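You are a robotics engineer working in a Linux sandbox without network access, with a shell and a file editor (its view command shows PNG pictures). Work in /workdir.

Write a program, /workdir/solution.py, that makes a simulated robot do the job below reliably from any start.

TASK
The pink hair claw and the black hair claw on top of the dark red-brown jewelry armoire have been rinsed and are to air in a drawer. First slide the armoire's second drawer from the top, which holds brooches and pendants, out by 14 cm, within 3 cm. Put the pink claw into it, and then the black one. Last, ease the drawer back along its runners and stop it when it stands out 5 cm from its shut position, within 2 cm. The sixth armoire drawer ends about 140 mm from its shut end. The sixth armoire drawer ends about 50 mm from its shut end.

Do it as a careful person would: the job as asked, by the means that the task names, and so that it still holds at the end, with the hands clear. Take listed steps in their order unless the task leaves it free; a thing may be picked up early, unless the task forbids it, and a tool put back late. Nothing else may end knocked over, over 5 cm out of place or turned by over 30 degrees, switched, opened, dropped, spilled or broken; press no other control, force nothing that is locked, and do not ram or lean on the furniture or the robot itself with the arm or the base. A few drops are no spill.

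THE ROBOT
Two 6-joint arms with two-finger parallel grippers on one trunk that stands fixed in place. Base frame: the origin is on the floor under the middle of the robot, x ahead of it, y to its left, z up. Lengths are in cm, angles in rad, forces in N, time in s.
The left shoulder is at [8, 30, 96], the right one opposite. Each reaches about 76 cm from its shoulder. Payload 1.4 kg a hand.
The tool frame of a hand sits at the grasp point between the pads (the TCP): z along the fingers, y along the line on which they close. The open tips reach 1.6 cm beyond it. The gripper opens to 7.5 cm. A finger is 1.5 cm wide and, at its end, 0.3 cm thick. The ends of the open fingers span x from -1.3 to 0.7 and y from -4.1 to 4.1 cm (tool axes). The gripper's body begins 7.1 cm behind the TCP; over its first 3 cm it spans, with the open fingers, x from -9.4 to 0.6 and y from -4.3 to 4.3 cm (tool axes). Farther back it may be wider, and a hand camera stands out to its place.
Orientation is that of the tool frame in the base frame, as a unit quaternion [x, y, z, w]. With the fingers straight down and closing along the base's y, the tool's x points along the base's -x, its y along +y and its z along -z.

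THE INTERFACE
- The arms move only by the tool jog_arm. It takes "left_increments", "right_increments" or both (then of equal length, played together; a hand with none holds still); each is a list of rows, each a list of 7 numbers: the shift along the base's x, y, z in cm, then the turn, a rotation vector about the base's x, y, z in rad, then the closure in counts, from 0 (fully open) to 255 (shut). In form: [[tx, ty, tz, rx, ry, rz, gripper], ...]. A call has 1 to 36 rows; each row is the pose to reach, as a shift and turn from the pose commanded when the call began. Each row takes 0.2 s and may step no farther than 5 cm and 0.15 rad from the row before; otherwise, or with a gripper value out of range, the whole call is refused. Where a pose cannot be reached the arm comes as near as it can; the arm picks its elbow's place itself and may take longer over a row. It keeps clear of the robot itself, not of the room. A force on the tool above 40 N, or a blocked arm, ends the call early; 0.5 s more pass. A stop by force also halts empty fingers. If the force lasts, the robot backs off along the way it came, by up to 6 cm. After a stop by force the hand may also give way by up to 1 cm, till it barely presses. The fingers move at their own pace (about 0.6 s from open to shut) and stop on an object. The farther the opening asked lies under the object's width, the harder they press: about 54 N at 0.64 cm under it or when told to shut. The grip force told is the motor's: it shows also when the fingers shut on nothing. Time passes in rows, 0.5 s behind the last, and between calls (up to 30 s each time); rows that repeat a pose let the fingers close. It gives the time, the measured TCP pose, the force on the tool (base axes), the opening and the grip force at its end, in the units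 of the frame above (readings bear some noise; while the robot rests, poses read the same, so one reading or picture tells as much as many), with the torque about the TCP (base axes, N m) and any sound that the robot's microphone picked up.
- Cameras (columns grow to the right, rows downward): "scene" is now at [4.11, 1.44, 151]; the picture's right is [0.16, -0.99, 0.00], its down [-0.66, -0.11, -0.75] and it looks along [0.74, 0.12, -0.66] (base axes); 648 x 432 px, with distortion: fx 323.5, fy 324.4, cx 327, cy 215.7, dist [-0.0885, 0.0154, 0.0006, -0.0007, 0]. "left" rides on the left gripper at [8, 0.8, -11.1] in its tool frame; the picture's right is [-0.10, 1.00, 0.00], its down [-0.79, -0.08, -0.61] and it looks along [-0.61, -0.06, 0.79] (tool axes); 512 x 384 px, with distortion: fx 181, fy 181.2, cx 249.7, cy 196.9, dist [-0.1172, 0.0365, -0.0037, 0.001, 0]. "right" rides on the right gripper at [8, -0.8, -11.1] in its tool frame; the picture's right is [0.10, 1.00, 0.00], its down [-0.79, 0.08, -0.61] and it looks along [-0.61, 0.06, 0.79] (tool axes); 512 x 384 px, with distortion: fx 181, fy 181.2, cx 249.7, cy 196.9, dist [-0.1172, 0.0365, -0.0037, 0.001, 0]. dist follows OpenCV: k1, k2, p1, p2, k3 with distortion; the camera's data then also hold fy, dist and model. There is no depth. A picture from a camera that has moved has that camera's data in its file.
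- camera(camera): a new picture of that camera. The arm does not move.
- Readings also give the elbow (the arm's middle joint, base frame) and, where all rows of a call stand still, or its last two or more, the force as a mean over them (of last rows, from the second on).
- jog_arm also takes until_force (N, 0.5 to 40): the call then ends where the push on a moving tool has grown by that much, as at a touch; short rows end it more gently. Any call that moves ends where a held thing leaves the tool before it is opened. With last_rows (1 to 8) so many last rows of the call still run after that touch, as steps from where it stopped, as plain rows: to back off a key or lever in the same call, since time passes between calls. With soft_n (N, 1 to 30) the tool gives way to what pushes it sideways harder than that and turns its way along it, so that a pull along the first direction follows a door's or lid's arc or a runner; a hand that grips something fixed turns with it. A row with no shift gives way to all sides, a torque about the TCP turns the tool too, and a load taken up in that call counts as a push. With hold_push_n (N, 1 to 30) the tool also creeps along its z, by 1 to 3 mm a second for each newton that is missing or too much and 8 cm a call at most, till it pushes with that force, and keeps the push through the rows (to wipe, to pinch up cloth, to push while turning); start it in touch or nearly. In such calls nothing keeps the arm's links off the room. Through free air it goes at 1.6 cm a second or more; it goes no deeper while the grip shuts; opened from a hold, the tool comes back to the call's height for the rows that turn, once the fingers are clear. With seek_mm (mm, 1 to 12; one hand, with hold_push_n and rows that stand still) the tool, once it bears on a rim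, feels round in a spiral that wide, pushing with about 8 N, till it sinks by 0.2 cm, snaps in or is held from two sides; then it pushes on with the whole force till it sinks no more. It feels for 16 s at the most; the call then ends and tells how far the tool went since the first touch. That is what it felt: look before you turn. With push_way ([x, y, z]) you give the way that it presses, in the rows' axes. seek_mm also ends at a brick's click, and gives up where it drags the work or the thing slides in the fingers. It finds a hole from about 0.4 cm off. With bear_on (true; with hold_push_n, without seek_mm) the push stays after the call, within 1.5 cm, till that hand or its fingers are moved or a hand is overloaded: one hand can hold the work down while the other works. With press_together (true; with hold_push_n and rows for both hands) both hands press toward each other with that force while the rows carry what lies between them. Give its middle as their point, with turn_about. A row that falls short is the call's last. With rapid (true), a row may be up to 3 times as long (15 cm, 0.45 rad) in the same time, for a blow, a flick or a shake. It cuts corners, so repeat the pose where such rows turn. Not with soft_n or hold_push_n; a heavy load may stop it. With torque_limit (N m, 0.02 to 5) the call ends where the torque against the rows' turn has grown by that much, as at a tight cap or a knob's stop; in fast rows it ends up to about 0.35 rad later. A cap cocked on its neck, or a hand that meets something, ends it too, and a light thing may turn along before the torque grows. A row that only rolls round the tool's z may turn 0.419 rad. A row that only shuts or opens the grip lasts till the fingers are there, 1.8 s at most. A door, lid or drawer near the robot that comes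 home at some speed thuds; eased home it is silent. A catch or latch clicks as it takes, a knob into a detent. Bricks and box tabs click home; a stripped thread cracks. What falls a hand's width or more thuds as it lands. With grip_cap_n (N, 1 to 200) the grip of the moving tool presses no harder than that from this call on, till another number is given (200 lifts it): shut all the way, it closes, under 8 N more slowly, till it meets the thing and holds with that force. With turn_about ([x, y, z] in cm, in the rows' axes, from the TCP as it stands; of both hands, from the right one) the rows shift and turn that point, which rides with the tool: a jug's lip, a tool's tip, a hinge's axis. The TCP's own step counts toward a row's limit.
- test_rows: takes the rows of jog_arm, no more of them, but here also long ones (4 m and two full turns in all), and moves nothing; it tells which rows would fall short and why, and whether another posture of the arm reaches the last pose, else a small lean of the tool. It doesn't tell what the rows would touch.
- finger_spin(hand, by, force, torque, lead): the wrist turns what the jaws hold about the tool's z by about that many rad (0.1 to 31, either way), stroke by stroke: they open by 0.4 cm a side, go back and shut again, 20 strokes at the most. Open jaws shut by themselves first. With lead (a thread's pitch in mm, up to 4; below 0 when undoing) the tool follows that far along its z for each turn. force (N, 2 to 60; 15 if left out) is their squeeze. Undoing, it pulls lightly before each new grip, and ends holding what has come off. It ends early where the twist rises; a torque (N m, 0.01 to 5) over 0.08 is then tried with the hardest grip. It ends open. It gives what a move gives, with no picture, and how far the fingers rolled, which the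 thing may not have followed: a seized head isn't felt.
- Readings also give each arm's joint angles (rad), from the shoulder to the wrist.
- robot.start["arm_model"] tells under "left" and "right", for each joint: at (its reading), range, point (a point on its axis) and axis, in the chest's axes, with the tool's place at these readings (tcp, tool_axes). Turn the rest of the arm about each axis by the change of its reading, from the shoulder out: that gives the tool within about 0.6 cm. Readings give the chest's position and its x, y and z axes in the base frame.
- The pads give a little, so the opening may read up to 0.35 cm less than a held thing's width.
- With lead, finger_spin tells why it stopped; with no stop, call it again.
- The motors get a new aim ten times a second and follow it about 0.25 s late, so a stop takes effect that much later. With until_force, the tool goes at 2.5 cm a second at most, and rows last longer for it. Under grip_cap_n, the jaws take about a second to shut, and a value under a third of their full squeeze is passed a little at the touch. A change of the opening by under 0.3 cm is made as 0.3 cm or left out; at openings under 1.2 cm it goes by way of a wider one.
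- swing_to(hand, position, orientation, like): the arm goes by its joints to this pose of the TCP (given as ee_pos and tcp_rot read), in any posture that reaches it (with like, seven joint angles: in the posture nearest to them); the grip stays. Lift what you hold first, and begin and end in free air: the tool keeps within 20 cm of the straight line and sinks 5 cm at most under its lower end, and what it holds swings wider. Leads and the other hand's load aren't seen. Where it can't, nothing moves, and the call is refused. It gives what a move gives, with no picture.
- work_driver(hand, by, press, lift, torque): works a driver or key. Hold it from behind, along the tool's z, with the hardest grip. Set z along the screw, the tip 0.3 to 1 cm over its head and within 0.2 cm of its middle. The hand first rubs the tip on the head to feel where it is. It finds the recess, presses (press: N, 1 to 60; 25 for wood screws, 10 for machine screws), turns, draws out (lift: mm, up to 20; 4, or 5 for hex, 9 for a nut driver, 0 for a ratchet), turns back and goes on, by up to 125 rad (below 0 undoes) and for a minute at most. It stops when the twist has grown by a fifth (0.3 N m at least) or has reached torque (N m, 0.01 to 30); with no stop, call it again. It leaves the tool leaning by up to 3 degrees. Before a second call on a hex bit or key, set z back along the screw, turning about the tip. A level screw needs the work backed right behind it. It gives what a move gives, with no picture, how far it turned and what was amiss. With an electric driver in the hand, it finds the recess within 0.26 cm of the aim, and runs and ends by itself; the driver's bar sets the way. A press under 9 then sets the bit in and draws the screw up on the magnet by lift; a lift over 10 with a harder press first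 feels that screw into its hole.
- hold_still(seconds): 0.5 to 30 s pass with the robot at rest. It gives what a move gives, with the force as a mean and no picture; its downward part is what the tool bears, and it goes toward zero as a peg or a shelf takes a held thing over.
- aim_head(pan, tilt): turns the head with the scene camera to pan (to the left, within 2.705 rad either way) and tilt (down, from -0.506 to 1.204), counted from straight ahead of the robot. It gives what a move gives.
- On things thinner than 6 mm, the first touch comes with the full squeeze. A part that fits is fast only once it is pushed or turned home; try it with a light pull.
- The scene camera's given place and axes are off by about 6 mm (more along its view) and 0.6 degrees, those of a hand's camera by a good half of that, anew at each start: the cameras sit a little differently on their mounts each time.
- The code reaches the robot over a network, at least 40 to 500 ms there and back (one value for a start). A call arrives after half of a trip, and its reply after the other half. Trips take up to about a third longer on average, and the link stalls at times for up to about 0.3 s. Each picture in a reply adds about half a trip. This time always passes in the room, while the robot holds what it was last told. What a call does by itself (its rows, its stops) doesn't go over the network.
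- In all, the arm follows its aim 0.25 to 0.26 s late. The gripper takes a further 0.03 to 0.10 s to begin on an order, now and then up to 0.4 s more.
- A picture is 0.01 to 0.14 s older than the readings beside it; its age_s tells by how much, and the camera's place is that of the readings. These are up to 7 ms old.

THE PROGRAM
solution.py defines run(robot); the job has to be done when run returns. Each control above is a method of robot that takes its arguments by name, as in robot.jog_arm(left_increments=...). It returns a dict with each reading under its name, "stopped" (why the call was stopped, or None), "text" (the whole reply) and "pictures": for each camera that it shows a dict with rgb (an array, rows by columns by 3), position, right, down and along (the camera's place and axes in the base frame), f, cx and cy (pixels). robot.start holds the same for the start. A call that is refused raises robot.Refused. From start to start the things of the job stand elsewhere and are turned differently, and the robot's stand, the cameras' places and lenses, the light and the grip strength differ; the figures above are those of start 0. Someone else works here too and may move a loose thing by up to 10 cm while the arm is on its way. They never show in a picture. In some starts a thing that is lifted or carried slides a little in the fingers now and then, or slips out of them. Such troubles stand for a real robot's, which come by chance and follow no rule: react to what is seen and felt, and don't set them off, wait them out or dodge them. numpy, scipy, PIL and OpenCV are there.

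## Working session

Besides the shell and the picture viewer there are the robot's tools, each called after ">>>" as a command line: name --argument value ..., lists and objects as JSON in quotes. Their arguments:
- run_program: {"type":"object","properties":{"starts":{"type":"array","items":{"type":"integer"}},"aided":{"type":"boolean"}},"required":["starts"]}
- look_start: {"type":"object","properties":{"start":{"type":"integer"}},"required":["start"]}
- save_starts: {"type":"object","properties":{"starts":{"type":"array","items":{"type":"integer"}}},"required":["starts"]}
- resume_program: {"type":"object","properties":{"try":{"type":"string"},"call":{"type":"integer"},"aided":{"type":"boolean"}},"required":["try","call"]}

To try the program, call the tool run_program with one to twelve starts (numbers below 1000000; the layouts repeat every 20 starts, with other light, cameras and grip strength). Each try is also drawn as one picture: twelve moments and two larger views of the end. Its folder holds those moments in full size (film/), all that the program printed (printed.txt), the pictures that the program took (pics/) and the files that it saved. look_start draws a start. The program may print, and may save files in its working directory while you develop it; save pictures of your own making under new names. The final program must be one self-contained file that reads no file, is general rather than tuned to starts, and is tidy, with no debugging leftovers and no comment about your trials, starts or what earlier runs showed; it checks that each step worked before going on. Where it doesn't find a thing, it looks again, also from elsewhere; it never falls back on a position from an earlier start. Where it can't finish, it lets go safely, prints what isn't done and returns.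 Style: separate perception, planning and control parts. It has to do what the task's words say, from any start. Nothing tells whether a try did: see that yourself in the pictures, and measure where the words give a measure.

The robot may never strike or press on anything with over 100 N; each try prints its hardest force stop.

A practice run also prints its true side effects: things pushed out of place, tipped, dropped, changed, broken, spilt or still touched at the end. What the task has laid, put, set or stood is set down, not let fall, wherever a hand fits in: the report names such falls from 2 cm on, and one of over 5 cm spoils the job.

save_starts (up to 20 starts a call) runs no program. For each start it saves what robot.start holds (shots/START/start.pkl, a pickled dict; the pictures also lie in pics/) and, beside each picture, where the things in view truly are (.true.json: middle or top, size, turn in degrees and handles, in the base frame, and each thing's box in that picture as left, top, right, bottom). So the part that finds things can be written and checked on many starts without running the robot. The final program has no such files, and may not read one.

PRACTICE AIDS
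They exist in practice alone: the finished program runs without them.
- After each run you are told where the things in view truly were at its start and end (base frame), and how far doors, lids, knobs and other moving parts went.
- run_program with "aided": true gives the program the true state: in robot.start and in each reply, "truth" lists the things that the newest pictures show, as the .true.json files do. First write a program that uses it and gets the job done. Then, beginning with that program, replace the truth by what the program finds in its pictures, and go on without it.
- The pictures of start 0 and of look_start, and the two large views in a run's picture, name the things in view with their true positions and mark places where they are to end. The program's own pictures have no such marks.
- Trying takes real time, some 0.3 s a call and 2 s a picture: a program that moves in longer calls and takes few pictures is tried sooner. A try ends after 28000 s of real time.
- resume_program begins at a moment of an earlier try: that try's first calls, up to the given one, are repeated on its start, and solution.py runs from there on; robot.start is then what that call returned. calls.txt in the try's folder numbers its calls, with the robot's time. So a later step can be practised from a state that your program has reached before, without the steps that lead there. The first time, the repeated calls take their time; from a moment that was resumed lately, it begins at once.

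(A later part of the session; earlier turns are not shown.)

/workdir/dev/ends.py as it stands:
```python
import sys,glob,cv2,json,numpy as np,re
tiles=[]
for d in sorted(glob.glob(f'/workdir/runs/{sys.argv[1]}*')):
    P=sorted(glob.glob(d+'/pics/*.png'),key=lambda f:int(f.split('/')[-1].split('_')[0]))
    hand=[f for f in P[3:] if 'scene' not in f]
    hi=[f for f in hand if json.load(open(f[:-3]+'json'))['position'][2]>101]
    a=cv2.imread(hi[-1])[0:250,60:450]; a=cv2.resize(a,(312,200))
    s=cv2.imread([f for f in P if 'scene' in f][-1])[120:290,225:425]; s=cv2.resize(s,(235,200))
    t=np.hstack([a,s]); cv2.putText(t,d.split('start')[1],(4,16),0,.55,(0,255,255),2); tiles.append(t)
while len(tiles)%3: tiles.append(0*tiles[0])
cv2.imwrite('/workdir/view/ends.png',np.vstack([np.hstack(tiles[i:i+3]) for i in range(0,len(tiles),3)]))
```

```bash
cd /workdir && for d in runs/030_*; do echo $d $(wc -c < $d/printed.txt); done; python3 dev/ends.py 030; cat runs/030_start3189/calls.txt | cut -c1-150 | sed -n 25,80p
```

```text
runs/030_start3000 0
runs/030_start3021 0
runs/030_start3042 0
runs/030_start3063 0
runs/030_start3084 0
runs/030_start3105 0
runs/030_start3126 0
runs/030_start3147 0
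runs/030_start3168 0
runs/030_start3189 0
25 67.8 s jog_arm
26 72.5 s jog_arm
27 72.7 s camera
28 75.5 s jog_arm
29 75.6 s camera
30 77.5 s jog_arm
31 79.6 s jog_arm
32 80.9 s jog_arm
33 82.1 s jog_arm
34 83.4 s jog_arm
35 83.5 s camera
36 85.9 s jog_arm
37 88.3 s jog_arm
38 89.8 s jog_arm
39 91.7 s jog_arm
40 92.7 s jog_arm
41 95.0 s jog_arm
42 100.9 s jog_arm
43 101.0 s camera
44 106.9 s jog_arm
45 112.1 s jog_arm
46 112.3 s camera
47 115.1 s jog_arm
48 115.3 s camera
49 117.5 s jog_arm
50 119.4 s jog_arm
51 120.7 s jog_arm
52 120.9 s camera
53 124.0 s jog_arm
54 128.9 s jog_arm
55 133.1 s jog_arm
56 141.1 s jog_arm
57 141.2 s camera
58 144.7 s jog_arm
59 146.0 s jog_arm
60 146.1 s camera
61 149.8 s jog_arm
62 151.2 s jog_arm
63 152.5 s jog_arm
64 153.8 s jog_arm
65 155.1 s jog_arm
66 158.3 s jog_arm
67 163.8 s jog_arm
68 164.0 s camera
69 169.2 s jog_arm
70 169.4 s camera
71 174.4 s jog_arm
72 177.9 s jog_arm
73 178.0 s camera
74 180.9 s jog_arm
75 181.1 s camera
76 184.9 s jog_arm
77 186.2 s jog_arm
78 187.5 s jog_arm
79 187.6 s camera
80 190.8 s jog_arm
```

View /workdir/view/ends.png

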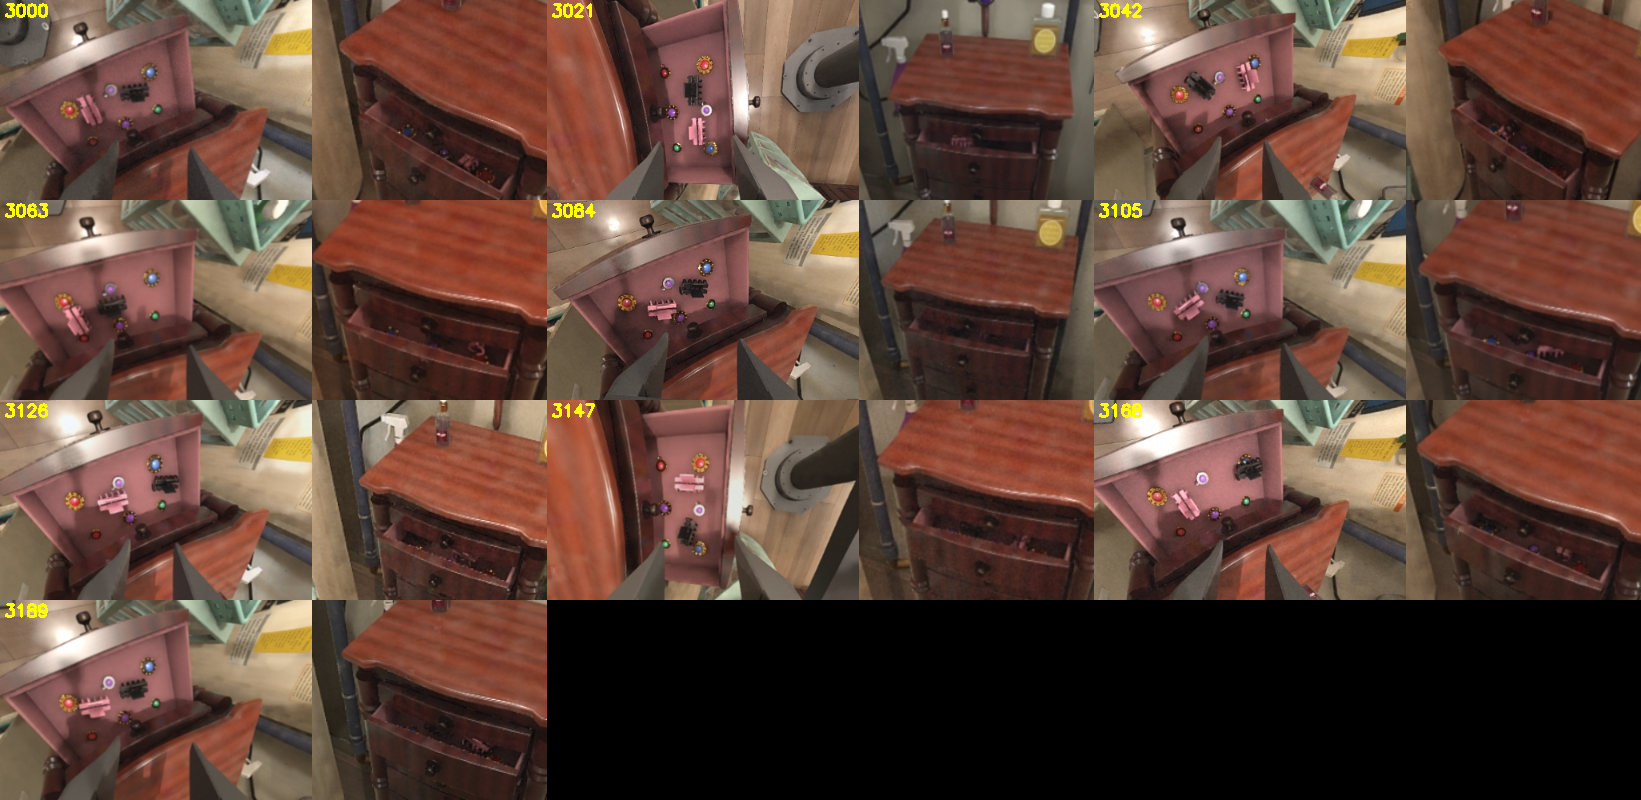

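```bash
cd /workdir && ls runs/030_start3189/pics | grep png | tr '\n' ' '; python3 - <<'E'
import cv2,glob,numpy as np,os
fs=sorted(glob.glob('runs/030_start3189/pics/*.png'))
fs=[f for f in fs if 20<=int(os.path.basename(f)[:3])<=82 or True]
ims=[]
for f in fs:
    im=cv2.resize(cv2.imread(f),(320,240)); cv2.putText(im,os.path.basename(f)[:-4],(3,16),0,0.55,(0,255,255),2); ims.append(im)
while len(ims)%6: ims.append(np.zeros_like(ims[0]))
cv2.imwrite('view/tmp.png',np.vstack([np.hstack(ims[i:i+6]) for i in range(0,len(ims),6)]))
E
```

```text
000_left.png 000_right.png 000_scene.png 006_scene.png 010_left.png 012_left.png 019_left.png 027_scene.png 029_right.png 032_scene.png 036_right.png 039_right.png 046_right.png 057_scene.png 061_right.png 064_right.png 068_right.png 076_right.png 079_right.png 089_right.png 092_scene.png 095_right.png 098_right.png 102_right.png 109_right.png 113_right.png 120_right.png 125_left.png 127_left.png 133_left.png 140_scene.png 
```

View /workdir/view/tmp.png

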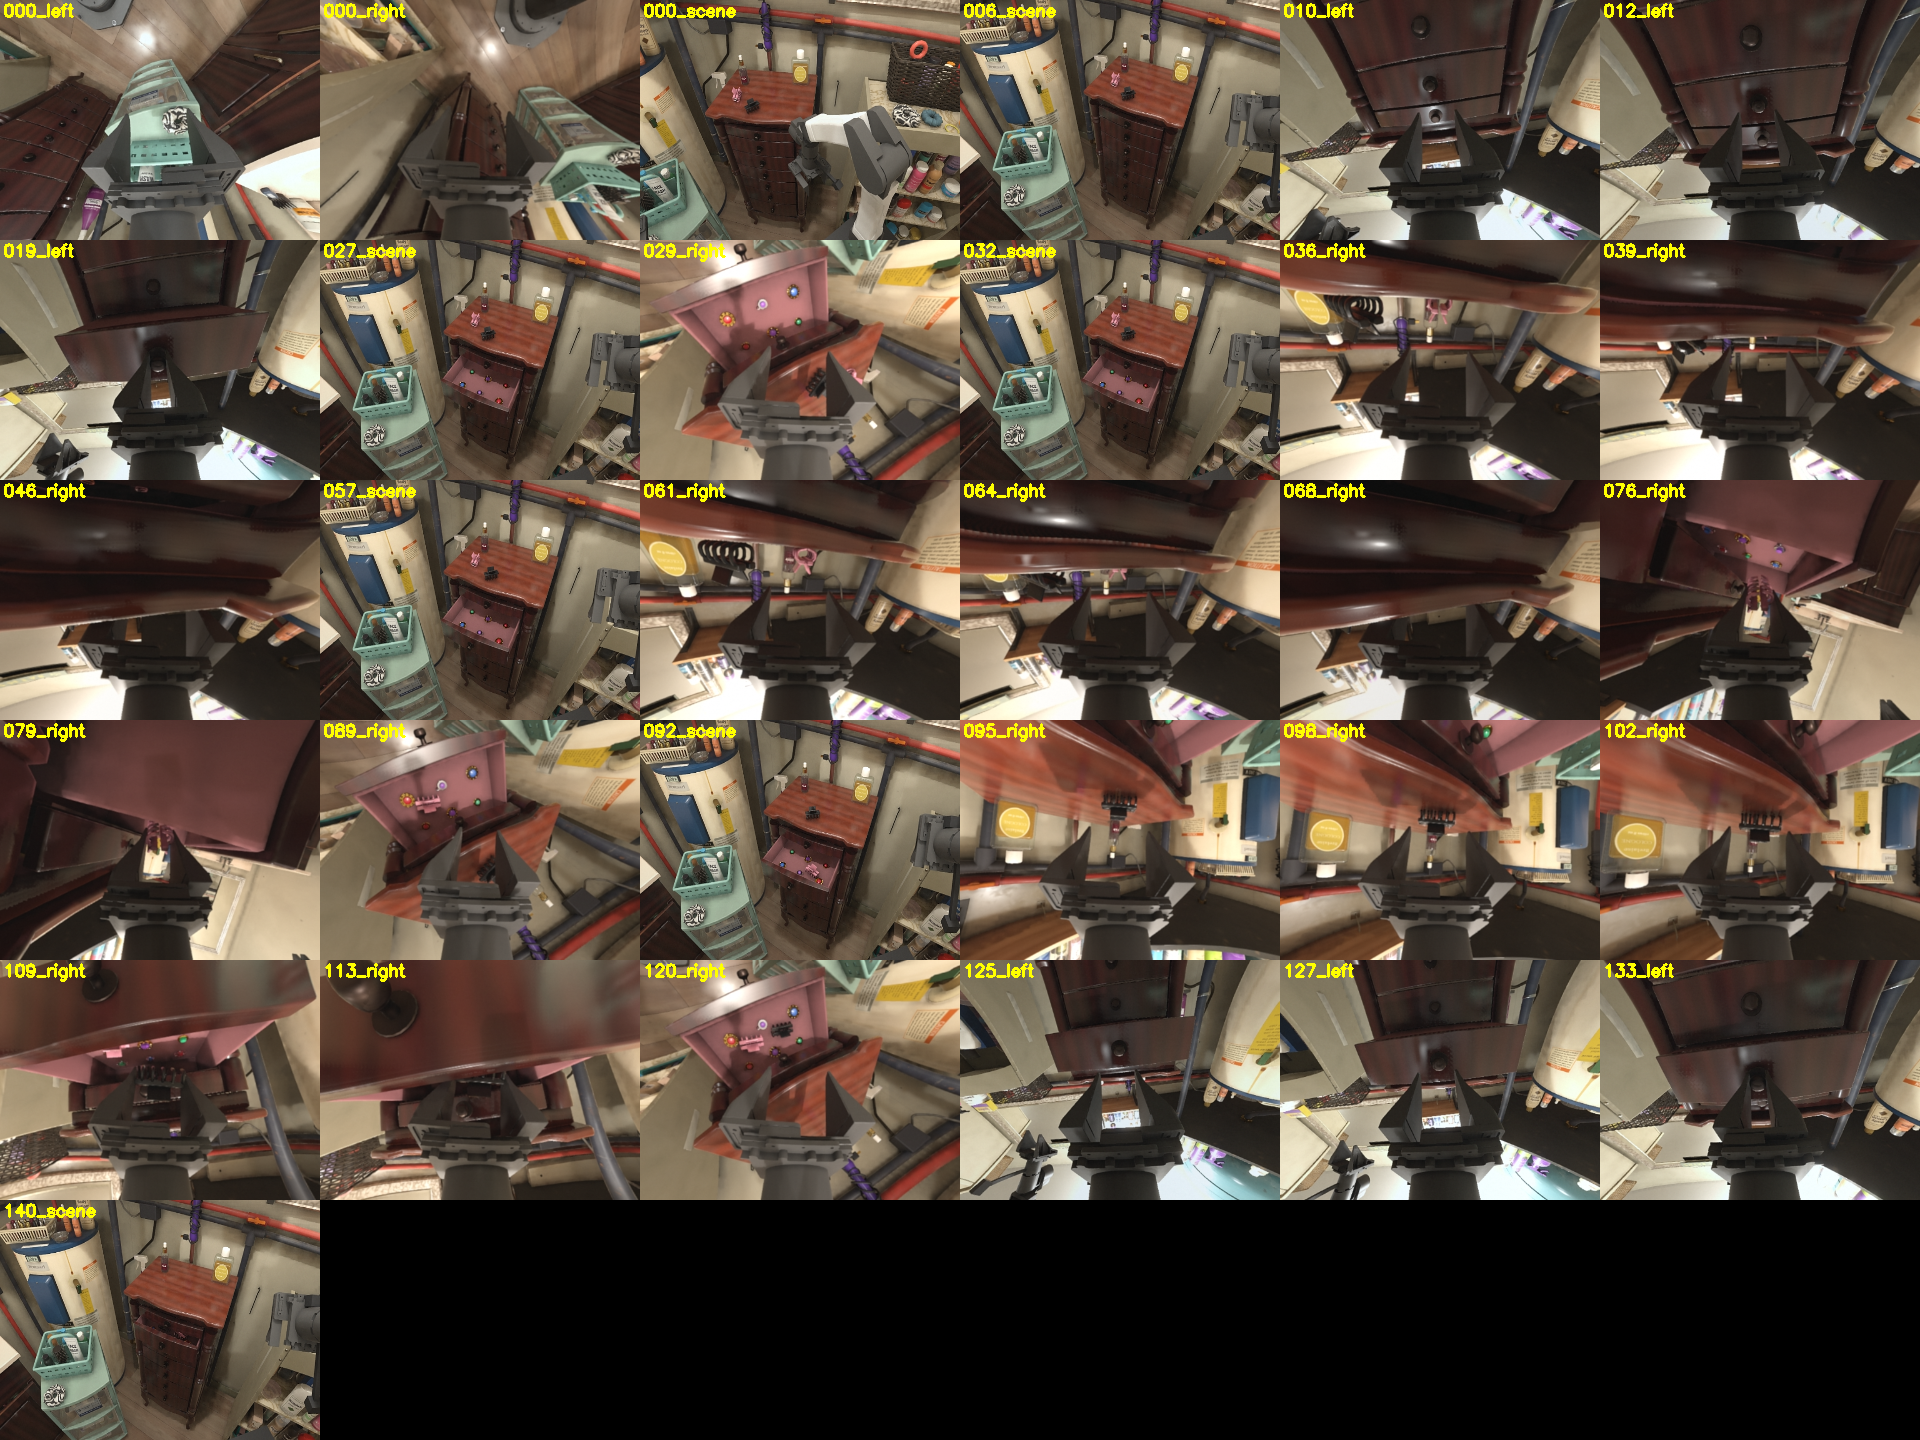

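>>> run_program --starts '[3210,3231,3252,3273,3294,3315,3336,3357,3378,3399]'

```text
start 3210: the program ran to its end; ended at 232 s after 87 calls; force stops 0; side effects: none; picture: runs/031_start3210/film.png
truly, at the start (base frame, cm): sixth armoire drawer middle [66.4, 28.5, 86.4], slid to 0.0 (shut 0.0, open 20.0); hair claw middle [56.4, 47.2, 105.2], turned 4.0 degrees; hair claw middle [63.7, 13.2, 105.2], turned -17.0 degrees; deodorant stick cap middle [64.2, -32.9, 82.1], turned -98.0 degrees; body mist bottle cap middle [64.0, -40.8, 79.9], turned -90.0 degrees; deodorant stick middle [64.2, -32.9, 74.7], turned -98.0 degrees; body mist bottle middle [64.0, -40.8, 73.0], turned -90.0 degrees; scrunchie middle [68.3, -31.2, 104.1]; antacid bottle middle [65.0, -46.4, 74.4], turned -100.0 degrees; face wash tube middle [29.8, 62.7, 81.7], turned -60.0 degrees; pink hair claw jaw middle [56.6, 45.5, 104.4], turned to -0.0 degrees (shut 0.0, open 45.0); toner bottle cap middle [65.5, -53.5, 84.0], turned -90.0 degrees; glass dish middle [68.0, -23.3, 68.7], turned -90.0 degrees; scrunchie middle [70.0, -42.3, 103.6]; hair tie middle [66.5, -50.0, 102.5], turned -90.0 degrees; foot soak box middle [73.0, -39.3, 75.9], turned -96.0 degrees
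truly, at the end (base frame, cm): sixth armoire drawer middle [61.3, 28.2, 86.4], slid to 5.16 (shut 0.0, open 20.0); hair claw middle [60.0, 34.2, 86.2], turned 9.0 degrees; hair claw middle [62.0, 23.9, 86.2], turned 7.0 degrees; face wash tube middle [29.8, 62.7, 81.7], turned -60.0 degrees
truly, parts that move: sixth armoire drawer slides from 0 (shut) to 200 (open) mm: 0 at the start, 0 to 155.8 on the way, 51.6 at the end; pink hair claw jaw turns from 0 (shut) to 45 (open) degrees: -0 at the start, -0 to -0 on the way, -0 at the end; top armoire drawer slides from 0 (shut) to 200 (open) mm: 0 at the start, 0 to 0 on the way, 0 at the end; black hair claw jaw turns from 0 (shut) to 45 (open) degrees: -0 at the start, -0 to -0 on the way, -0 at the end; fifth armoire drawer slides from 0 (shut) to 200 (open) mm: 0 at the start, 0 to 0 on the way, 0 at the end; armoire lid turns from 0 (shut) to 88 (open) degrees: -0 at the start, -0 to -0 on the way, -0 at the end; fourth armoire drawer slides from 0 (shut) to 200 (open) mm: 0 at the start, 0 to 0 on the way, 0 at the end; third armoire drawer slides from 0 (shut) to 200 (open) mm: 0 at the start, 0 to 0 on the way, 0 at the end

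start 3231: the program ran to its end; ended at 235 s after 91 calls; force stops 0; side effects: none; picture: runs/031_start3231/film.png
truly, at the start (base frame, cm): sixth armoire drawer middle [60.1, -26.8, 86.4], slid to 0.0 (shut 0.0, open 20.0); hair claw middle [61.0, -12.9, 105.2], turned 5.0 degrees; hair claw middle [50.6, -22.1, 105.2], turned -138.0 degrees; scrunchie middle [45.4, 34.6, 73.6]; round hairbrush middle [58.6, 30.7, 79.2], turned -135.0 degrees; witch hazel bottle cap middle [58.6, 37.3, 82.2], turned -105.0 degrees; face wash tube middle [58.3, 23.3, 81.7], turned -105.0 degrees; witch hazel bottle middle [58.6, 37.3, 77.5], turned -105.0 degrees; black hair claw jaw middle [49.4, -20.8, 104.4], turned to -0.0 degrees (shut 0.0, open 45.0); shower caddy middle [63.1, 29.0, 80.7], turned -93.0 degrees; blue lotion bottle pump middle [67.9, 29.2, 86.8], slid to -0.0 (shut 0.0, open 1.2); green bubble bath bottle flip top middle [67.5, 21.8, 83.0], turned to -0.0 degrees (shut 0.0, open 150.0); micellar water bottle cap middle [68.5, 36.2, 83.6], turned -105.0 degrees; lotion bottle middle [67.9, 28.8, 78.3], turned -93.0 degrees; bubble bath bottle middle [67.6, 21.8, 77.5], turned -93.0 degrees; micellar water bottle middle [68.5, 36.2, 78.3], turned -105.0 degrees
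truly, at the end (base frame, cm): sixth armoire drawer middle [56.1, -23.3, 86.4], slid to 5.33 (shut 0.0, open 20.0); hair claw middle [54.8, -23.7, 86.8], turned 146.0 degrees; scrunchie middle [19.1, -70.4, 104.1]; cologne bottle cap middle [61.1, -47.3, 116.6], turned -127.0 degrees; cologne bottle middle [61.1, -47.3, 110.0], turned -127.0 degrees; brooch middle [48.0, -28.2, 84.5], turned 91.0 degrees; armoire lid middle [64.3, -30.7, 102.2], turned to -0.0 degrees (shut 0.0, open 88.0); back scrubber middle [28.3, -82.7, 114.5], turned -125.0 degrees
truly, parts that move: sixth armoire drawer slides from 0 (shut) to 200 (open) mm: 0 at the start, 0 to 155.1 on the way, 53.3 at the end; black hair claw jaw turns from 0 (shut) to 45 (open) degrees: -0 at the start, -0 to -0 on the way, -0 at the end; blue lotion bottle pump slides from 0 (shut) to 12 (open) mm: -0 at the start, -0 to -0 on the way, -0 at the end; green bubble bath bottle flip top turns from 0 (shut) to 150 (open) degrees: -0 at the start, -0 to -0 on the way, -0 at the end; top armoire drawer slides from 0 (shut) to 200 (open) mm: 0 at the start, 0 to 0 on the way, 0 at the end; fifth armoire drawer slides from 0 (shut) to 200 (open) mm: 0 at the start, 0 to 0 on the way, 0 at the end; pink hair claw jaw turns from 0 (shut) to 45 (open) degrees: -0 at the start, -0 to -0 on the way, -0 at the end; fourth armoire drawer slides from 0 (shut) to 200 (open) mm: 0 at the start, 0 to 0 on the way, 0 at the end

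start 3252: the program ran to its end; ended at 216 s after 84 calls; force stops 0; side effects: none; picture: runs/031_start3252/film.png
truly, at the start (base frame, cm): sixth armoire drawer middle [63.6, -23.3, 86.4], slid to 0.0 (shut 0.0, open 20.0); hair claw middle [58.5, -27.7, 105.2], turned -76.0 degrees; hair claw middle [61.0, -11.5, 105.2], turned 176.0 degrees; scrunchie middle [48.9, 38.1, 73.6]; face wash tube middle [61.9, 26.8, 81.7], turned -105.0 degrees; round hairbrush middle [62.1, 34.2, 79.2], turned -135.0 degrees; witch hazel bottle cap middle [62.1, 40.8, 82.2], turned -105.0 degrees; witch hazel bottle middle [62.1, 40.8, 77.5], turned -105.0 degrees; shower caddy middle [66.7, 32.6, 80.7], turned -93.0 degrees; pink hair claw jaw middle [56.9, -28.1, 104.4], turned to -0.0 degrees (shut 0.0, open 45.0); blue lotion bottle pump middle [71.5, 32.7, 86.8], slid to -0.0 (shut 0.0, open 1.2); green bubble bath bottle flip top middle [71.0, 25.3, 83.0], turned to -0.0 degrees (shut 0.0, open 150.0); lotion bottle middle [71.5, 32.3, 78.3], turned -93.0 degrees; bubble bath bottle middle [71.1, 25.3, 77.5], turned -93.0 degrees; micellar water bottle cap middle [72.1, 39.8, 83.6], turned -105.0 degrees; top armoire drawer middle [64.4, -23.9, 93.9], slid to 0.0 (shut 0.0, open 20.0)
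truly, at the end (base frame, cm): sixth armoire drawer middle [59.7, -19.8, 86.4], slid to 5.23 (shut 0.0, open 20.0); hair claw middle [63.1, -17.0, 86.2], turned -137.0 degrees; hair claw middle [55.3, -24.4, 86.2], turned 142.0 degrees; scrunchie middle [22.7, -66.8, 104.1]; scrunchie middle [16.1, -75.9, 103.6]; back scrubber middle [31.8, -79.2, 114.5], turned -125.0 degrees; cologne bottle cap middle [64.6, -43.8, 116.6], turned -127.0 degrees; cologne bottle middle [64.6, -43.8, 110.0], turned -127.0 degrees; deodorant stick cap middle [18.6, -65.1, 82.1], turned -143.0 degrees
truly, parts that move: sixth armoire drawer slides from 0 (shut) to 200 (open) mm: 0 at the start, 0 to 153.1 on the way, 52.3 at the end; pink hair claw jaw turns from 0 (shut) to 45 (open) degrees: -0 at the start, -0 to -0 on the way, -0 at the end; blue lotion bottle pump slides from 0 (shut) to 12 (open) mm: -0 at the start, -0 to -0 on the way, -0 at the end; green bubble bath bottle flip top turns from 0 (shut) to 150 (open) degrees: -0 at the start, -0 to -0 on the way, -0 at the end; top armoire drawer slides from 0 (shut) to 200 (open) mm: 0 at the start, 0 to 0 on the way, 0 at the end; fifth armoire drawer slides from 0 (shut) to 200 (open) mm: 0 at the start, 0 to 0 on the way, 0 at the end; black hair claw jaw turns from 0 (shut) to 45 (open) degrees: -0 at the start, -0 to -0 on the way, -0 at the end; fourth armoire drawer slides from 0 (shut) to 200 (open) mm: 0 at the start, 0 to 0 on the way, 0 at the end

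start 3273: the program ran to its end; ended at 213 s after 86 calls; force stops 0; side effects: none; picture: runs/031_start3273/film.png
truly, at the start (base frame, cm): sixth armoire drawer middle [60.1, -26.8, 86.4], slid to 0.0 (shut 0.0, open 20.0); hair claw middle [47.7, -29.6, 105.2], turned 79.0 degrees; hair claw middle [61.9, -22.0, 105.2], turned 30.0 degrees; scrunchie middle [45.4, 34.6, 73.6]; round hairbrush middle [58.6, 30.7, 79.2], turned -135.0 degrees; witch hazel bottle cap middle [58.6, 37.3, 82.2], turned -105.0 degrees; face wash tube middle [58.3, 23.3, 81.7], turned -105.0 degrees; witch hazel bottle middle [58.6, 37.3, 77.5], turned -105.0 degrees; pink hair claw jaw middle [49.4, -29.9, 104.4], turned to -0.0 degrees (shut 0.0, open 45.0); shower caddy middle [63.1, 29.0, 80.7], turned -93.0 degrees; blue lotion bottle pump middle [67.9, 29.2, 86.8], slid to -0.0 (shut 0.0, open 1.2); green bubble bath bottle flip top middle [67.5, 21.8, 83.0], turned to -0.0 degrees (shut 0.0, open 150.0); micellar water bottle cap middle [68.5, 36.2, 83.6], turned -105.0 degrees; lotion bottle middle [67.9, 28.8, 78.3], turned -93.0 degrees; bubble bath bottle middle [67.6, 21.8, 77.5], turned -93.0 degrees; micellar water bottle middle [68.5, 36.2, 78.3], turned -105.0 degrees
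truly, at the end (base frame, cm): sixth armoire drawer middle [56.0, -23.3, 86.4], slid to 5.38 (shut 0.0, open 20.0); hair claw middle [59.5, -19.3, 86.2], turned 52.0 degrees; hair claw middle [50.9, -23.4, 86.2], turned -16.0 degrees; scrunchie middle [19.1, -70.4, 104.1]; cologne bottle cap middle [61.1, -47.3, 116.6], turned -127.0 degrees; cologne bottle middle [61.1, -47.3, 110.0], turned -127.0 degrees; brooch middle [48.0, -28.2, 84.5], turned 91.0 degrees; armoire lid middle [64.3, -30.7, 102.2], turned to -0.0 degrees (shut 0.0, open 88.0); black hair claw jaw middle [50.5, -25.0, 85.4], turned to -0.0 degrees (shut 0.0, open 45.0); back scrubber middle [28.3, -82.7, 114.5], turned -125.0 degrees
truly, parts that move: sixth armoire drawer slides from 0 (shut) to 200 (open) mm: 0 at the start, 0 to 154.2 on the way, 53.8 at the end; pink hair claw jaw turns from 0 (shut) to 45 (open) degrees: -0 at the start, -0 to -0 on the way, -0 at the end; blue lotion bottle pump slides from 0 (shut) to 12 (open) mm: -0 at the start, -0 to -0 on the way, -0 at the end; green bubble bath bottle flip top turns from 0 (shut) to 150 (open) degrees: -0 at the start, -0 to -0 on the way, -0 at the end; top armoire drawer slides from 0 (shut) to 200 (open) mm: 0 at the start, 0 to 0 on the way, 0 at the end; fifth armoire drawer slides from 0 (shut) to 200 (open) mm: 0 at the start, 0 to 0 on the way, 0 at the end; black hair claw jaw turns from 0 (shut) to 45 (open) degrees: -0 at the start, -0 to -0 on the way, -0 at the end; fourth armoire drawer slides from 0 (shut) to 200 (open) mm: 0 at the start, 0 to 0 on the way, 0 at the end

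start 3294: the program ran to its end; ended at 263 s after 94 calls; force stops 0; side effects: none; picture: runs/031_start3294/film.png
truly, at the start (base frame, cm): sixth armoire drawer middle [60.1, -19.7, 86.4], slid to 0.0 (shut 0.0, open 20.0); hair claw middle [66.3, -5.4, 105.2], turned 167.0 degrees; hair claw middle [62.1, -21.0, 105.2], turned 58.0 degrees; scrunchie middle [45.4, 41.7, 73.6]; face wash tube middle [58.3, 30.3, 81.7], turned -105.0 degrees; round hairbrush middle [58.6, 37.7, 79.2], turned -135.0 degrees; witch hazel bottle middle [58.6, 44.3, 77.5], turned -105.0 degrees; shower caddy middle [63.1, 36.1, 80.7], turned -93.0 degrees; green bubble bath bottle flip top middle [67.5, 28.9, 83.0], turned to -0.0 degrees (shut 0.0, open 150.0); blue lotion bottle pump middle [67.9, 36.3, 86.8], slid to -0.0 (shut 0.0, open 1.2); glass dish middle [24.5, -57.5, 68.7], turned -135.0 degrees; bubble bath bottle middle [67.6, 28.8, 77.5], turned -93.0 degrees; lotion bottle middle [67.9, 35.8, 78.3], turned -93.0 degrees; deodorant stick middle [15.1, -61.6, 74.7], turned -143.0 degrees; micellar water bottle cap middle [68.5, 43.3, 83.6], turned -105.0 degrees; micellar water bottle middle [68.5, 43.3, 78.3], turned -105.0 degrees
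truly, at the end (base frame, cm): sixth armoire drawer middle [56.1, -16.2, 86.4], slid to 5.3 (shut 0.0, open 20.0); hair claw middle [51.8, -20.4, 86.7], turned -137.0 degrees; hair claw middle [57.3, -14.0, 86.2], turned 41.0 degrees; scrunchie middle [19.1, -63.3, 104.1]; cologne bottle cap middle [61.1, -40.3, 116.6], turned -127.0 degrees; cologne bottle middle [61.1, -40.3, 110.0], turned -127.0 degrees; back scrubber middle [28.3, -75.7, 114.5], turned -125.0 degrees; toothpaste tube middle [22.6, -79.9, 110.2], turned -135.0 degrees; deodorant stick cap middle [15.1, -61.6, 82.1], turned -143.0 degrees; hot line valve middle [64.0, -54.4, 126.4], turned to 90.0 degrees (shut 0.0, open 90.0); brooch middle [48.0, -21.2, 84.5], turned 91.0 degrees; pink hair claw jaw middle [50.5, -19.2, 86.0], turned to -0.0 degrees (shut 0.0, open 45.0)
truly, parts that move: sixth armoire drawer slides from 0 (shut) to 200 (open) mm: 0 at the start, 0 to 155.4 on the way, 53 at the end; green bubble bath bottle flip top turns from 0 (shut) to 150 (open) degrees: -0 at the start, -0 to -0 on the way, -0 at the end; blue lotion bottle pump slides from 0 (shut) to 12 (open) mm: -0 at the start, -0 to -0 on the way, -0 at the end; armoire side door turns from 0 (shut) to 95 (open) degrees: 0 at the start, 0 to 0 on the way, 0 at the end; top armoire drawer slides from 0 (shut) to 200 (open) mm: 0 at the start, 0 to 0 on the way, 0 at the end; fifth armoire drawer slides from 0 (shut) to 200 (open) mm: 0 at the start, 0 to 0 on the way, 0 at the end; armoire lid turns from 0 (shut) to 88 (open) degrees: -0 at the start, -0 to -0 on the way, -0 at the end; black hair claw jaw turns from 0 (shut) to 45 (open) degrees: -0 at the start, -0 to -0 on the way, -0 at the end

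start 3315: the program ran to its end; ended at 214 s after 89 calls; force stops 0; side effects: none; picture: runs/031_start3315/film.png
truly, at the start (base frame, cm): sixth armoire drawer middle [67.2, -33.9, 86.4], slid to 0.0 (shut 0.0, open 20.0); hair claw middle [63.5, -30.3, 105.2], turned 139.0 degrees; hair claw middle [62.1, -41.2, 105.2], turned -3.0 degrees; scrunchie middle [52.4, 27.5, 73.6]; witch hazel bottle cap middle [65.6, 30.2, 82.2], turned -105.0 degrees; round hairbrush middle [65.7, 23.6, 79.2], turned -135.0 degrees; witch hazel bottle middle [65.6, 30.2, 77.5], turned -105.0 degrees; face wash tube middle [65.4, 16.2, 81.7], turned -105.0 degrees; shower caddy middle [70.2, 21.9, 80.7], turned -93.0 degrees; micellar water bottle cap middle [75.6, 29.2, 83.6], turned -105.0 degrees; blue lotion bottle pump middle [75.0, 22.1, 86.8], slid to -0.0 (shut 0.0, open 1.2); black hair claw jaw middle [62.0, -42.9, 104.4], turned to -0.0 degrees (shut 0.0, open 45.0); micellar water bottle middle [75.6, 29.2, 78.3], turned -105.0 degrees; pink hair claw jaw middle [64.6, -29.1, 104.4], turned to -0.0 degrees (shut 0.0, open 45.0); lotion bottle middle [75.0, 21.7, 78.3], turned -93.0 degrees; top armoire drawer middle [68.0, -34.5, 93.9], slid to 0.0 (shut 0.0, open 20.0)
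truly, at the end (base frame, cm): sixth armoire drawer middle [63.2, -30.5, 86.4], slid to 5.2 (shut 0.0, open 20.0); hair claw middle [58.4, -35.0, 86.2], turned 133.0 degrees; hair claw middle [67.7, -21.5, 87.0], turned 46.0 degrees; scrunchie middle [26.2, -77.4, 104.1]
truly, parts that move: sixth armoire drawer slides from 0 (shut) to 200 (open) mm: 0 at the start, 0 to 153.4 on the way, 52 at the end; blue lotion bottle pump slides from 0 (shut) to 12 (open) mm: -0 at the start, -0 to -0 on the way, -0 at the end; black hair claw jaw turns from 0 (shut) to 45 (open) degrees: -0 at the start, -0 to -0 on the way, -0 at the end; pink hair claw jaw turns from 0 (shut) to 45 (open) degrees: -0 at the start, -0 to -0 on the way, -0 at the end; top armoire drawer slides from 0 (shut) to 200 (open) mm: 0 at the start, 0 to 0 on the way, 0 at the end; fifth armoire drawer slides from 0 (shut) to 200 (open) mm: 0 at the start, 0 to 0 on the way, 0 at the end; fourth armoire drawer slides from 0 (shut) to 200 (open) mm: 0 at the start, 0 to 0 on the way, 0 at the end; armoire lid turns from 0 (shut) to 88 (open) degrees: -0 at the start, -0 to -0 on the way, -0 at the end

start 3336: the program ran to its end; ended at 246 s after 88 calls; force stops 0; side effects: none; picture: runs/031_start3336/film.png
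truly, at the start (base frame, cm): sixth armoire drawer middle [66.4, 18.5, 86.4], slid to 0.0 (shut 0.0, open 20.0); hair claw middle [63.2, 36.3, 105.2], turned -22.0 degrees; hair claw middle [57.3, 18.2, 105.2], turned 59.0 degrees; face wash tube middle [29.8, 52.7, 81.7], turned -60.0 degrees; deodorant stick cap middle [64.2, -42.9, 82.1], turned -98.0 degrees; green bubble bath bottle flip top middle [37.3, 58.1, 83.0], turned to -0.0 degrees (shut 0.0, open 150.0); round hairbrush middle [24.8, 58.1, 79.2], turned -90.0 degrees; deodorant stick middle [64.2, -42.9, 74.7], turned -98.0 degrees; bubble bath bottle middle [37.4, 58.2, 77.5], turned -48.0 degrees; shower caddy middle [29.1, 60.2, 80.7], turned -48.0 degrees; body mist bottle cap middle [64.0, -50.8, 79.9], turned -90.0 degrees; scrunchie middle [68.3, -41.2, 104.1]; black hair claw jaw middle [58.7, 17.4, 104.4], turned to -0.0 degrees (shut 0.0, open 45.0); glass dish middle [68.0, -33.3, 68.7], turned -90.0 degrees; body mist bottle middle [64.0, -50.8, 73.0], turned -90.0 degrees; pink hair claw jaw middle [62.6, 34.7, 104.4], turned to -0.0 degrees (shut 0.0, open 45.0)
truly, at the end (base frame, cm): sixth armoire drawer middle [61.3, 18.2, 86.4], slid to 5.15 (shut 0.0, open 20.0); hair claw middle [61.0, 14.1, 86.2], turned 9.0 degrees; hair claw middle [60.0, 23.6, 86.2], turned 91.0 degrees; relief valve lever middle [48.2, 64.2, 98.5], turned to -0.0 degrees (shut 0.0, open 50.0); blue lotion bottle pump middle [32.4, 63.7, 86.8], slid to -0.0 (shut 0.0, open 1.2); face wash tube middle [29.8, 52.7, 81.7], turned -60.0 degrees; round hairbrush middle [24.8, 58.1, 79.2], turned -90.0 degrees; green bubble bath bottle flip top middle [37.3, 58.1, 83.0], turned to -0.0 degrees (shut 0.0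, open 150.0); witch hazel bottle cap middle [20.0, 62.8, 82.2], turned -60.0 degrees
truly, parts that move: sixth armoire drawer slides from 0 (shut) to 200 (open) mm: 0 at the start, 0 to 154.9 on the way, 51.5 at the end; green bubble bath bottle flip top turns from 0 (shut) to 150 (open) degrees: -0 at the start, -0 to -0 on the way, -0 at the end; black hair claw jaw turns from 0 (shut) to 45 (open) degrees: -0 at the start, -0 to -0 on the way, -0 at the end; pink hair claw jaw turns from 0 (shut) to 45 (open) degrees: -0 at the start, -0 to -0 on the way, -0 at the end; relief valve lever turns from 0 (shut) to 50 (open) degrees: -0 at the start, -0 to -0 on the way, -0 at the end; blue lotion bottle pump slides from 0 (shut) to 12 (open) mm: -0 at the start, -0 to -0 on the way, -0 at the end; top armoire drawer slides from 0 (shut) to 200 (open) mm: 0 at the start, 0 to 0 on the way, 0 at the end; fifth armoire drawer slides from 0 (shut) to 200 (open) mm: 0 at the start, 0 to 0 on the way, 0 at the end

start 3357: the program ran to its end; ended at 226 s after 89 calls; force stops 0; side effects: none; picture: runs/031_start3357/film.png
truly, at the start (base frame, cm): sixth armoire drawer middle [70.7, -23.3, 86.4], slid to 0.0 (shut 0.0, open 20.0); hair claw middle [72.4, -10.7, 105.2], turned -74.0 degrees; hair claw middle [61.5, -33.5, 105.2], turned -110.0 degrees; scrunchie middle [56.0, 38.1, 73.6]; face wash tube middle [68.9, 26.8, 81.7], turned -105.0 degrees; round hairbrush middle [69.2, 34.2, 79.2], turned -135.0 degrees; witch hazel bottle cap middle [69.2, 40.8, 82.2], turned -105.0 degrees; witch hazel bottle middle [69.2, 40.8, 77.5], turned -105.0 degrees; black hair claw jaw middle [59.9, -32.9, 104.4], turned to -0.0 degrees (shut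 0.0, open 45.0); shower caddy middle [73.7, 32.6, 80.7], turned -93.0 degrees; glass dish middle [35.1, -61.0, 68.7], turned -135.0 degrees; deodorant stick middle [25.7, -65.1, 74.7], turned -143.0 degrees; blue lotion bottle pump middle [78.6, 32.7, 86.8], slid to -0.0 (shut 0.0, open 1.2); green bubble bath bottle flip top middle [78.1, 25.3, 83.0], turned to -0.0 degrees (shut 0.0, open 150.0); scrunchie middle [29.7, -66.8, 104.1]; bubble bath bottle middle [78.2, 25.3, 77.5], turned -93.0 degrees
truly, at the end (base frame, cm): sixth armoire drawer middle [66.7, -19.8, 86.4], slid to 5.24 (shut 0.0, open 20.0); hair claw middle [69.1, -17.0, 86.2], turned -111.0 degrees; hair claw middle [65.2, -23.5, 86.2], turned -155.0 degrees; scrunchie middle [29.7, -66.8, 104.1]; scrunchie middle [23.1, -75.9, 103.6]; deodorant stick cap middle [25.7, -65.1, 82.1], turned -143.0 degrees; back scrubber middle [38.9, -79.2, 114.5], turned -125.0 degrees
truly, parts that move: sixth armoire drawer slides from 0 (shut) to 200 (open) mm: 0 at the start, 0 to 153.8 on the way, 52.4 at the end; black hair claw jaw turns from 0 (shut) to 45 (open) degrees: -0 at the start, -0 to -0 on the way, -0 at the end; blue lotion bottle pump slides from 0 (shut) to 12 (open) mm: -0 at the start, -0 to -0 on the way, -0 at the end; green bubble bath bottle flip top turns from 0 (shut) to 150 (open) degrees: -0 at the start, -0 to -0 on the way, -0 at the end; top armoire drawer slides from 0 (shut) to 200 (open) mm: 0 at the start, 0 to 0 on the way, 0 at the end; fifth armoire drawer slides from 0 (shut) to 200 (open) mm: 0 at the start, 0 to 0 on the way, 0 at the end; armoire side door turns from 0 (shut) to 95 (open) degrees: 0 at the start, 0 to 0 on the way, 0 at the end; pink hair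 claw jaw turns from 0 (shut) to 45 (open) degrees: -0 at the start, -0 to -0 on the way, -0 at the end

start 3378: the program ran to its end; ended at 206 s after 88 calls; force stops 0; side effects: none; picture: runs/031_start3378/film.png
truly, at the start (base frame, cm): sixth armoire drawer middle [66.4, 28.5, 86.4], slid to 0.0 (shut 0.0, open 20.0); hair claw middle [61.8, 37.9, 105.2], turned -81.0 degrees; hair claw middle [67.1, 18.8, 105.2], turned 4.0 degrees; deodorant stick cap middle [64.2, -32.9, 82.1], turned -98.0 degrees; body mist bottle cap middle [64.0, -40.8, 79.9], turned -90.0 degrees; deodorant stick middle [64.2, -32.9, 74.7], turned -98.0 degrees; antacid bottle cap middle [65.0, -46.4, 82.1], turned -100.0 degrees; body mist bottle middle [64.0, -40.8, 73.0], turned -90.0 degrees; scrunchie middle [68.3, -31.2, 104.1]; antacid bottle middle [65.0, -46.4, 74.4], turned -100.0 degrees; face wash tube middle [29.8, 62.7, 81.7], turned -60.0 degrees; pink hair claw jaw middle [60.2, 37.7, 104.4], turned to -0.0 degrees (shut 0.0, open 45.0); toner bottle cap middle [65.5, -53.5, 84.0], turned -90.0 degrees; glass dish middle [68.0, -23.3, 68.7], turned -90.0 degrees; scrunchie middle [70.0, -42.3, 103.6]; hair tie middle [66.5, -50.0, 102.5], turned -90.0 degrees
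truly, at the end (base frame, cm): sixth armoire drawer middle [61.6, 28.2, 86.4], slid to 4.9 (shut 0.0, open 20.0); hair claw middle [60.2, 34.0, 86.2], turned 14.0 degrees; face wash tube middle [29.8, 62.7, 81.7], turned -60.0 degrees
truly, parts that move: sixth armoire drawer slides from 0 (shut) to 200 (open) mm: 0 at the start, 0 to 154.7 on the way, 49 at the end; pink hair claw jaw turns from 0 (shut) to 45 (open) degrees: -0 at the start, -0 to -0 on the way, -0 at the end; top armoire drawer slides from 0 (shut) to 200 (open) mm: 0 at the start, 0 to 0 on the way, 0 at the end; fifth armoire drawer slides from 0 (shut) to 200 (open) mm: 0 at the start, 0 to 0 on the way, 0 at the end; black hair claw jaw turns from 0 (shut) to 45 (open) degrees: -0 at the start, -0 to -0 on the way, -0 at the end; armoire lid turns from 0 (shut) to 88 (open) degrees: -0 at the start, -0 to -0 on the way, -0 at the end; fourth armoire drawer slides from 0 (shut) to 200 (open) mm: 0 at the start, 0 to 0 on the way, 0 at the end; third armoire drawer slides from 0 (shut) to 200 (open) mm: 0 at the start, 0 to 0 on the way, 0 at the end

start 3399: the program ran to its end; ended at 261 s after 104 calls; force stops 0; side effects: none; picture: runs/031_start3399/film.png
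truly, at the start (base frame, cm): sixth armoire drawer middle [67.2, -5.6, 86.4], slid to 0.0 (shut 0.0, open 20.0); hair claw middle [57.7, 0.2, 105.2], turned -136.0 degrees; hair claw middle [51.1, -18.8, 105.2], turned 156.0 degrees; black hair claw jaw middle [51.8, -17.3, 104.4], turned to -0.0 degrees (shut 0.0, open 45.0); witch hazel bottle middle [41.0, -50.9, 76.2], turned -128.0 degrees; deodorant stick cap middle [22.1, -47.5, 82.1], turned -143.0 degrees; glass dish middle [31.6, -43.3, 68.7], turned -135.0 degrees; scrunchie middle [26.2, -49.2, 104.1]; deodorant stick middle [22.1, -47.5, 74.7], turned -143.0 degrees; face wash tube middle [65.4, 44.5, 81.7], turned -105.0 degrees; conditioner bottle middle [36.8, -58.0, 76.4], turned -131.0 degrees; scrunchie middle [52.4, 55.8, 73.6]; body mist bottle cap middle [16.4, -52.9, 79.9], turned -135.0 degrees; armoire side door middle [60.2, -26.2, 62.3], turned to 0.0 degrees (shut 0.0, open 95.0); foot soak box middle [23.8, -58.2, 75.9], turned -141.0 degrees; round hairbrush middle [65.7, 51.9, 79.2], turned -135.0 degrees
truly, at the end (base frame, cm): sixth armoire drawer middle [63.5, -2.4, 86.4], slid to 4.9 (shut 0.0, open 20.0); hair claw middle [59.2, -6.5, 86.2], turned 142.0 degrees; scrunchie middle [26.2, -49.2, 104.1]; scrunchie middle [19.6, -58.2, 103.6]; back scrubber middle [35.4, -61.5, 114.5], turned -125.0 degrees; toothpaste tube middle [29.7, -65.8, 110.2], turned -135.0 degrees; polish remover bottle cap middle [25.1, -70.4, 117.5], turned -135.0 degrees; woven basket middle [29.0, -69.3, 111.6], turned -135.0 degrees; polish remover bottle middle [25.1, -70.4, 110.5], turned -135.0 degrees; body mist bottle cap middle [31.3, -71.6, 117.1], turned -135.0 degrees; body mist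 bottle middle [31.3, -71.6, 109.8], turned -135.0 degrees; mousse can cap middle [20.5, -75.0, 118.0], turned -135.0 degrees; mousse can middle [20.5, -75.0, 110.8], turned -135.0 degrees; deodorant stick cap middle [22.1, -47.5, 82.1], turned -143.0 degrees; micellar water bottle middle [26.3, -76.5, 110.0], turned -135.0 degrees
truly, parts that move: sixth armoire drawer slides from 0 (shut) to 200 (open) mm: 0 at the start, 0 to 154 on the way, 49 at the end; black hair claw jaw turns from 0 (shut) to 45 (open) degrees: -0 at the start, -0 to 10 on the way, -0 at the end; armoire side door turns from 0 (shut) to 95 (open) degrees: 0 at the start, 0 to 0 on the way, 0 at the end; top armoire drawer slides from 0 (shut) to 200 (open) mm: 0 at the start, 0 to 0 on the way, 0 at the end; pink hair claw jaw turns from 0 (shut) to 45 (open) degrees: -0 at the start, -0 to -0 on the way, -0 at the end; fifth armoire drawer slides from 0 (shut) to 200 (open) mm: 0 at the start, 0 to 0 on the way, 0 at the end; fourth armoire drawer slides from 0 (shut) to 200 (open) mm: 0 at the start, 0 to 0 on the way, 0 at the end; armoire lid turns from 0 (shut) to 88 (open) degrees: -0 at the start, -0 to -0 on the way, -0 at the end
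```

```bash
cd /workdir && for d in runs/031_*; do echo $d $(wc -c < $d/printed.txt); done; python3 dev/ends.py 031; python3 - <<'E'
import cv2,glob,numpy as np,os
fs=sorted(glob.glob('runs/031_start3399/pics/*.png'))[7:]
ims=[]
for f in fs:
    im=cv2.resize(cv2.imread(f),(320,240)); cv2.putText(im,os.path.basename(f)[:-4],(3,16),0,0.55,(0,255,255),2); ims.append(im)
while len(ims)%6: ims.append(np.zeros_like(ims[0]))
cv2.imwrite('view/tmp.png',np.vstack([np.hstack(ims[i:i+6]) for i in range(0,len(ims),6)]))
E
```

```text
runs/031_start3210 0
runs/031_start3231 0
runs/031_start3252 0
runs/031_start3273 0
runs/031_start3294 0
runs/031_start3315 0
runs/031_start3336 0
runs/031_start3357 0
runs/031_start3378 0
runs/031_start3399 0
```

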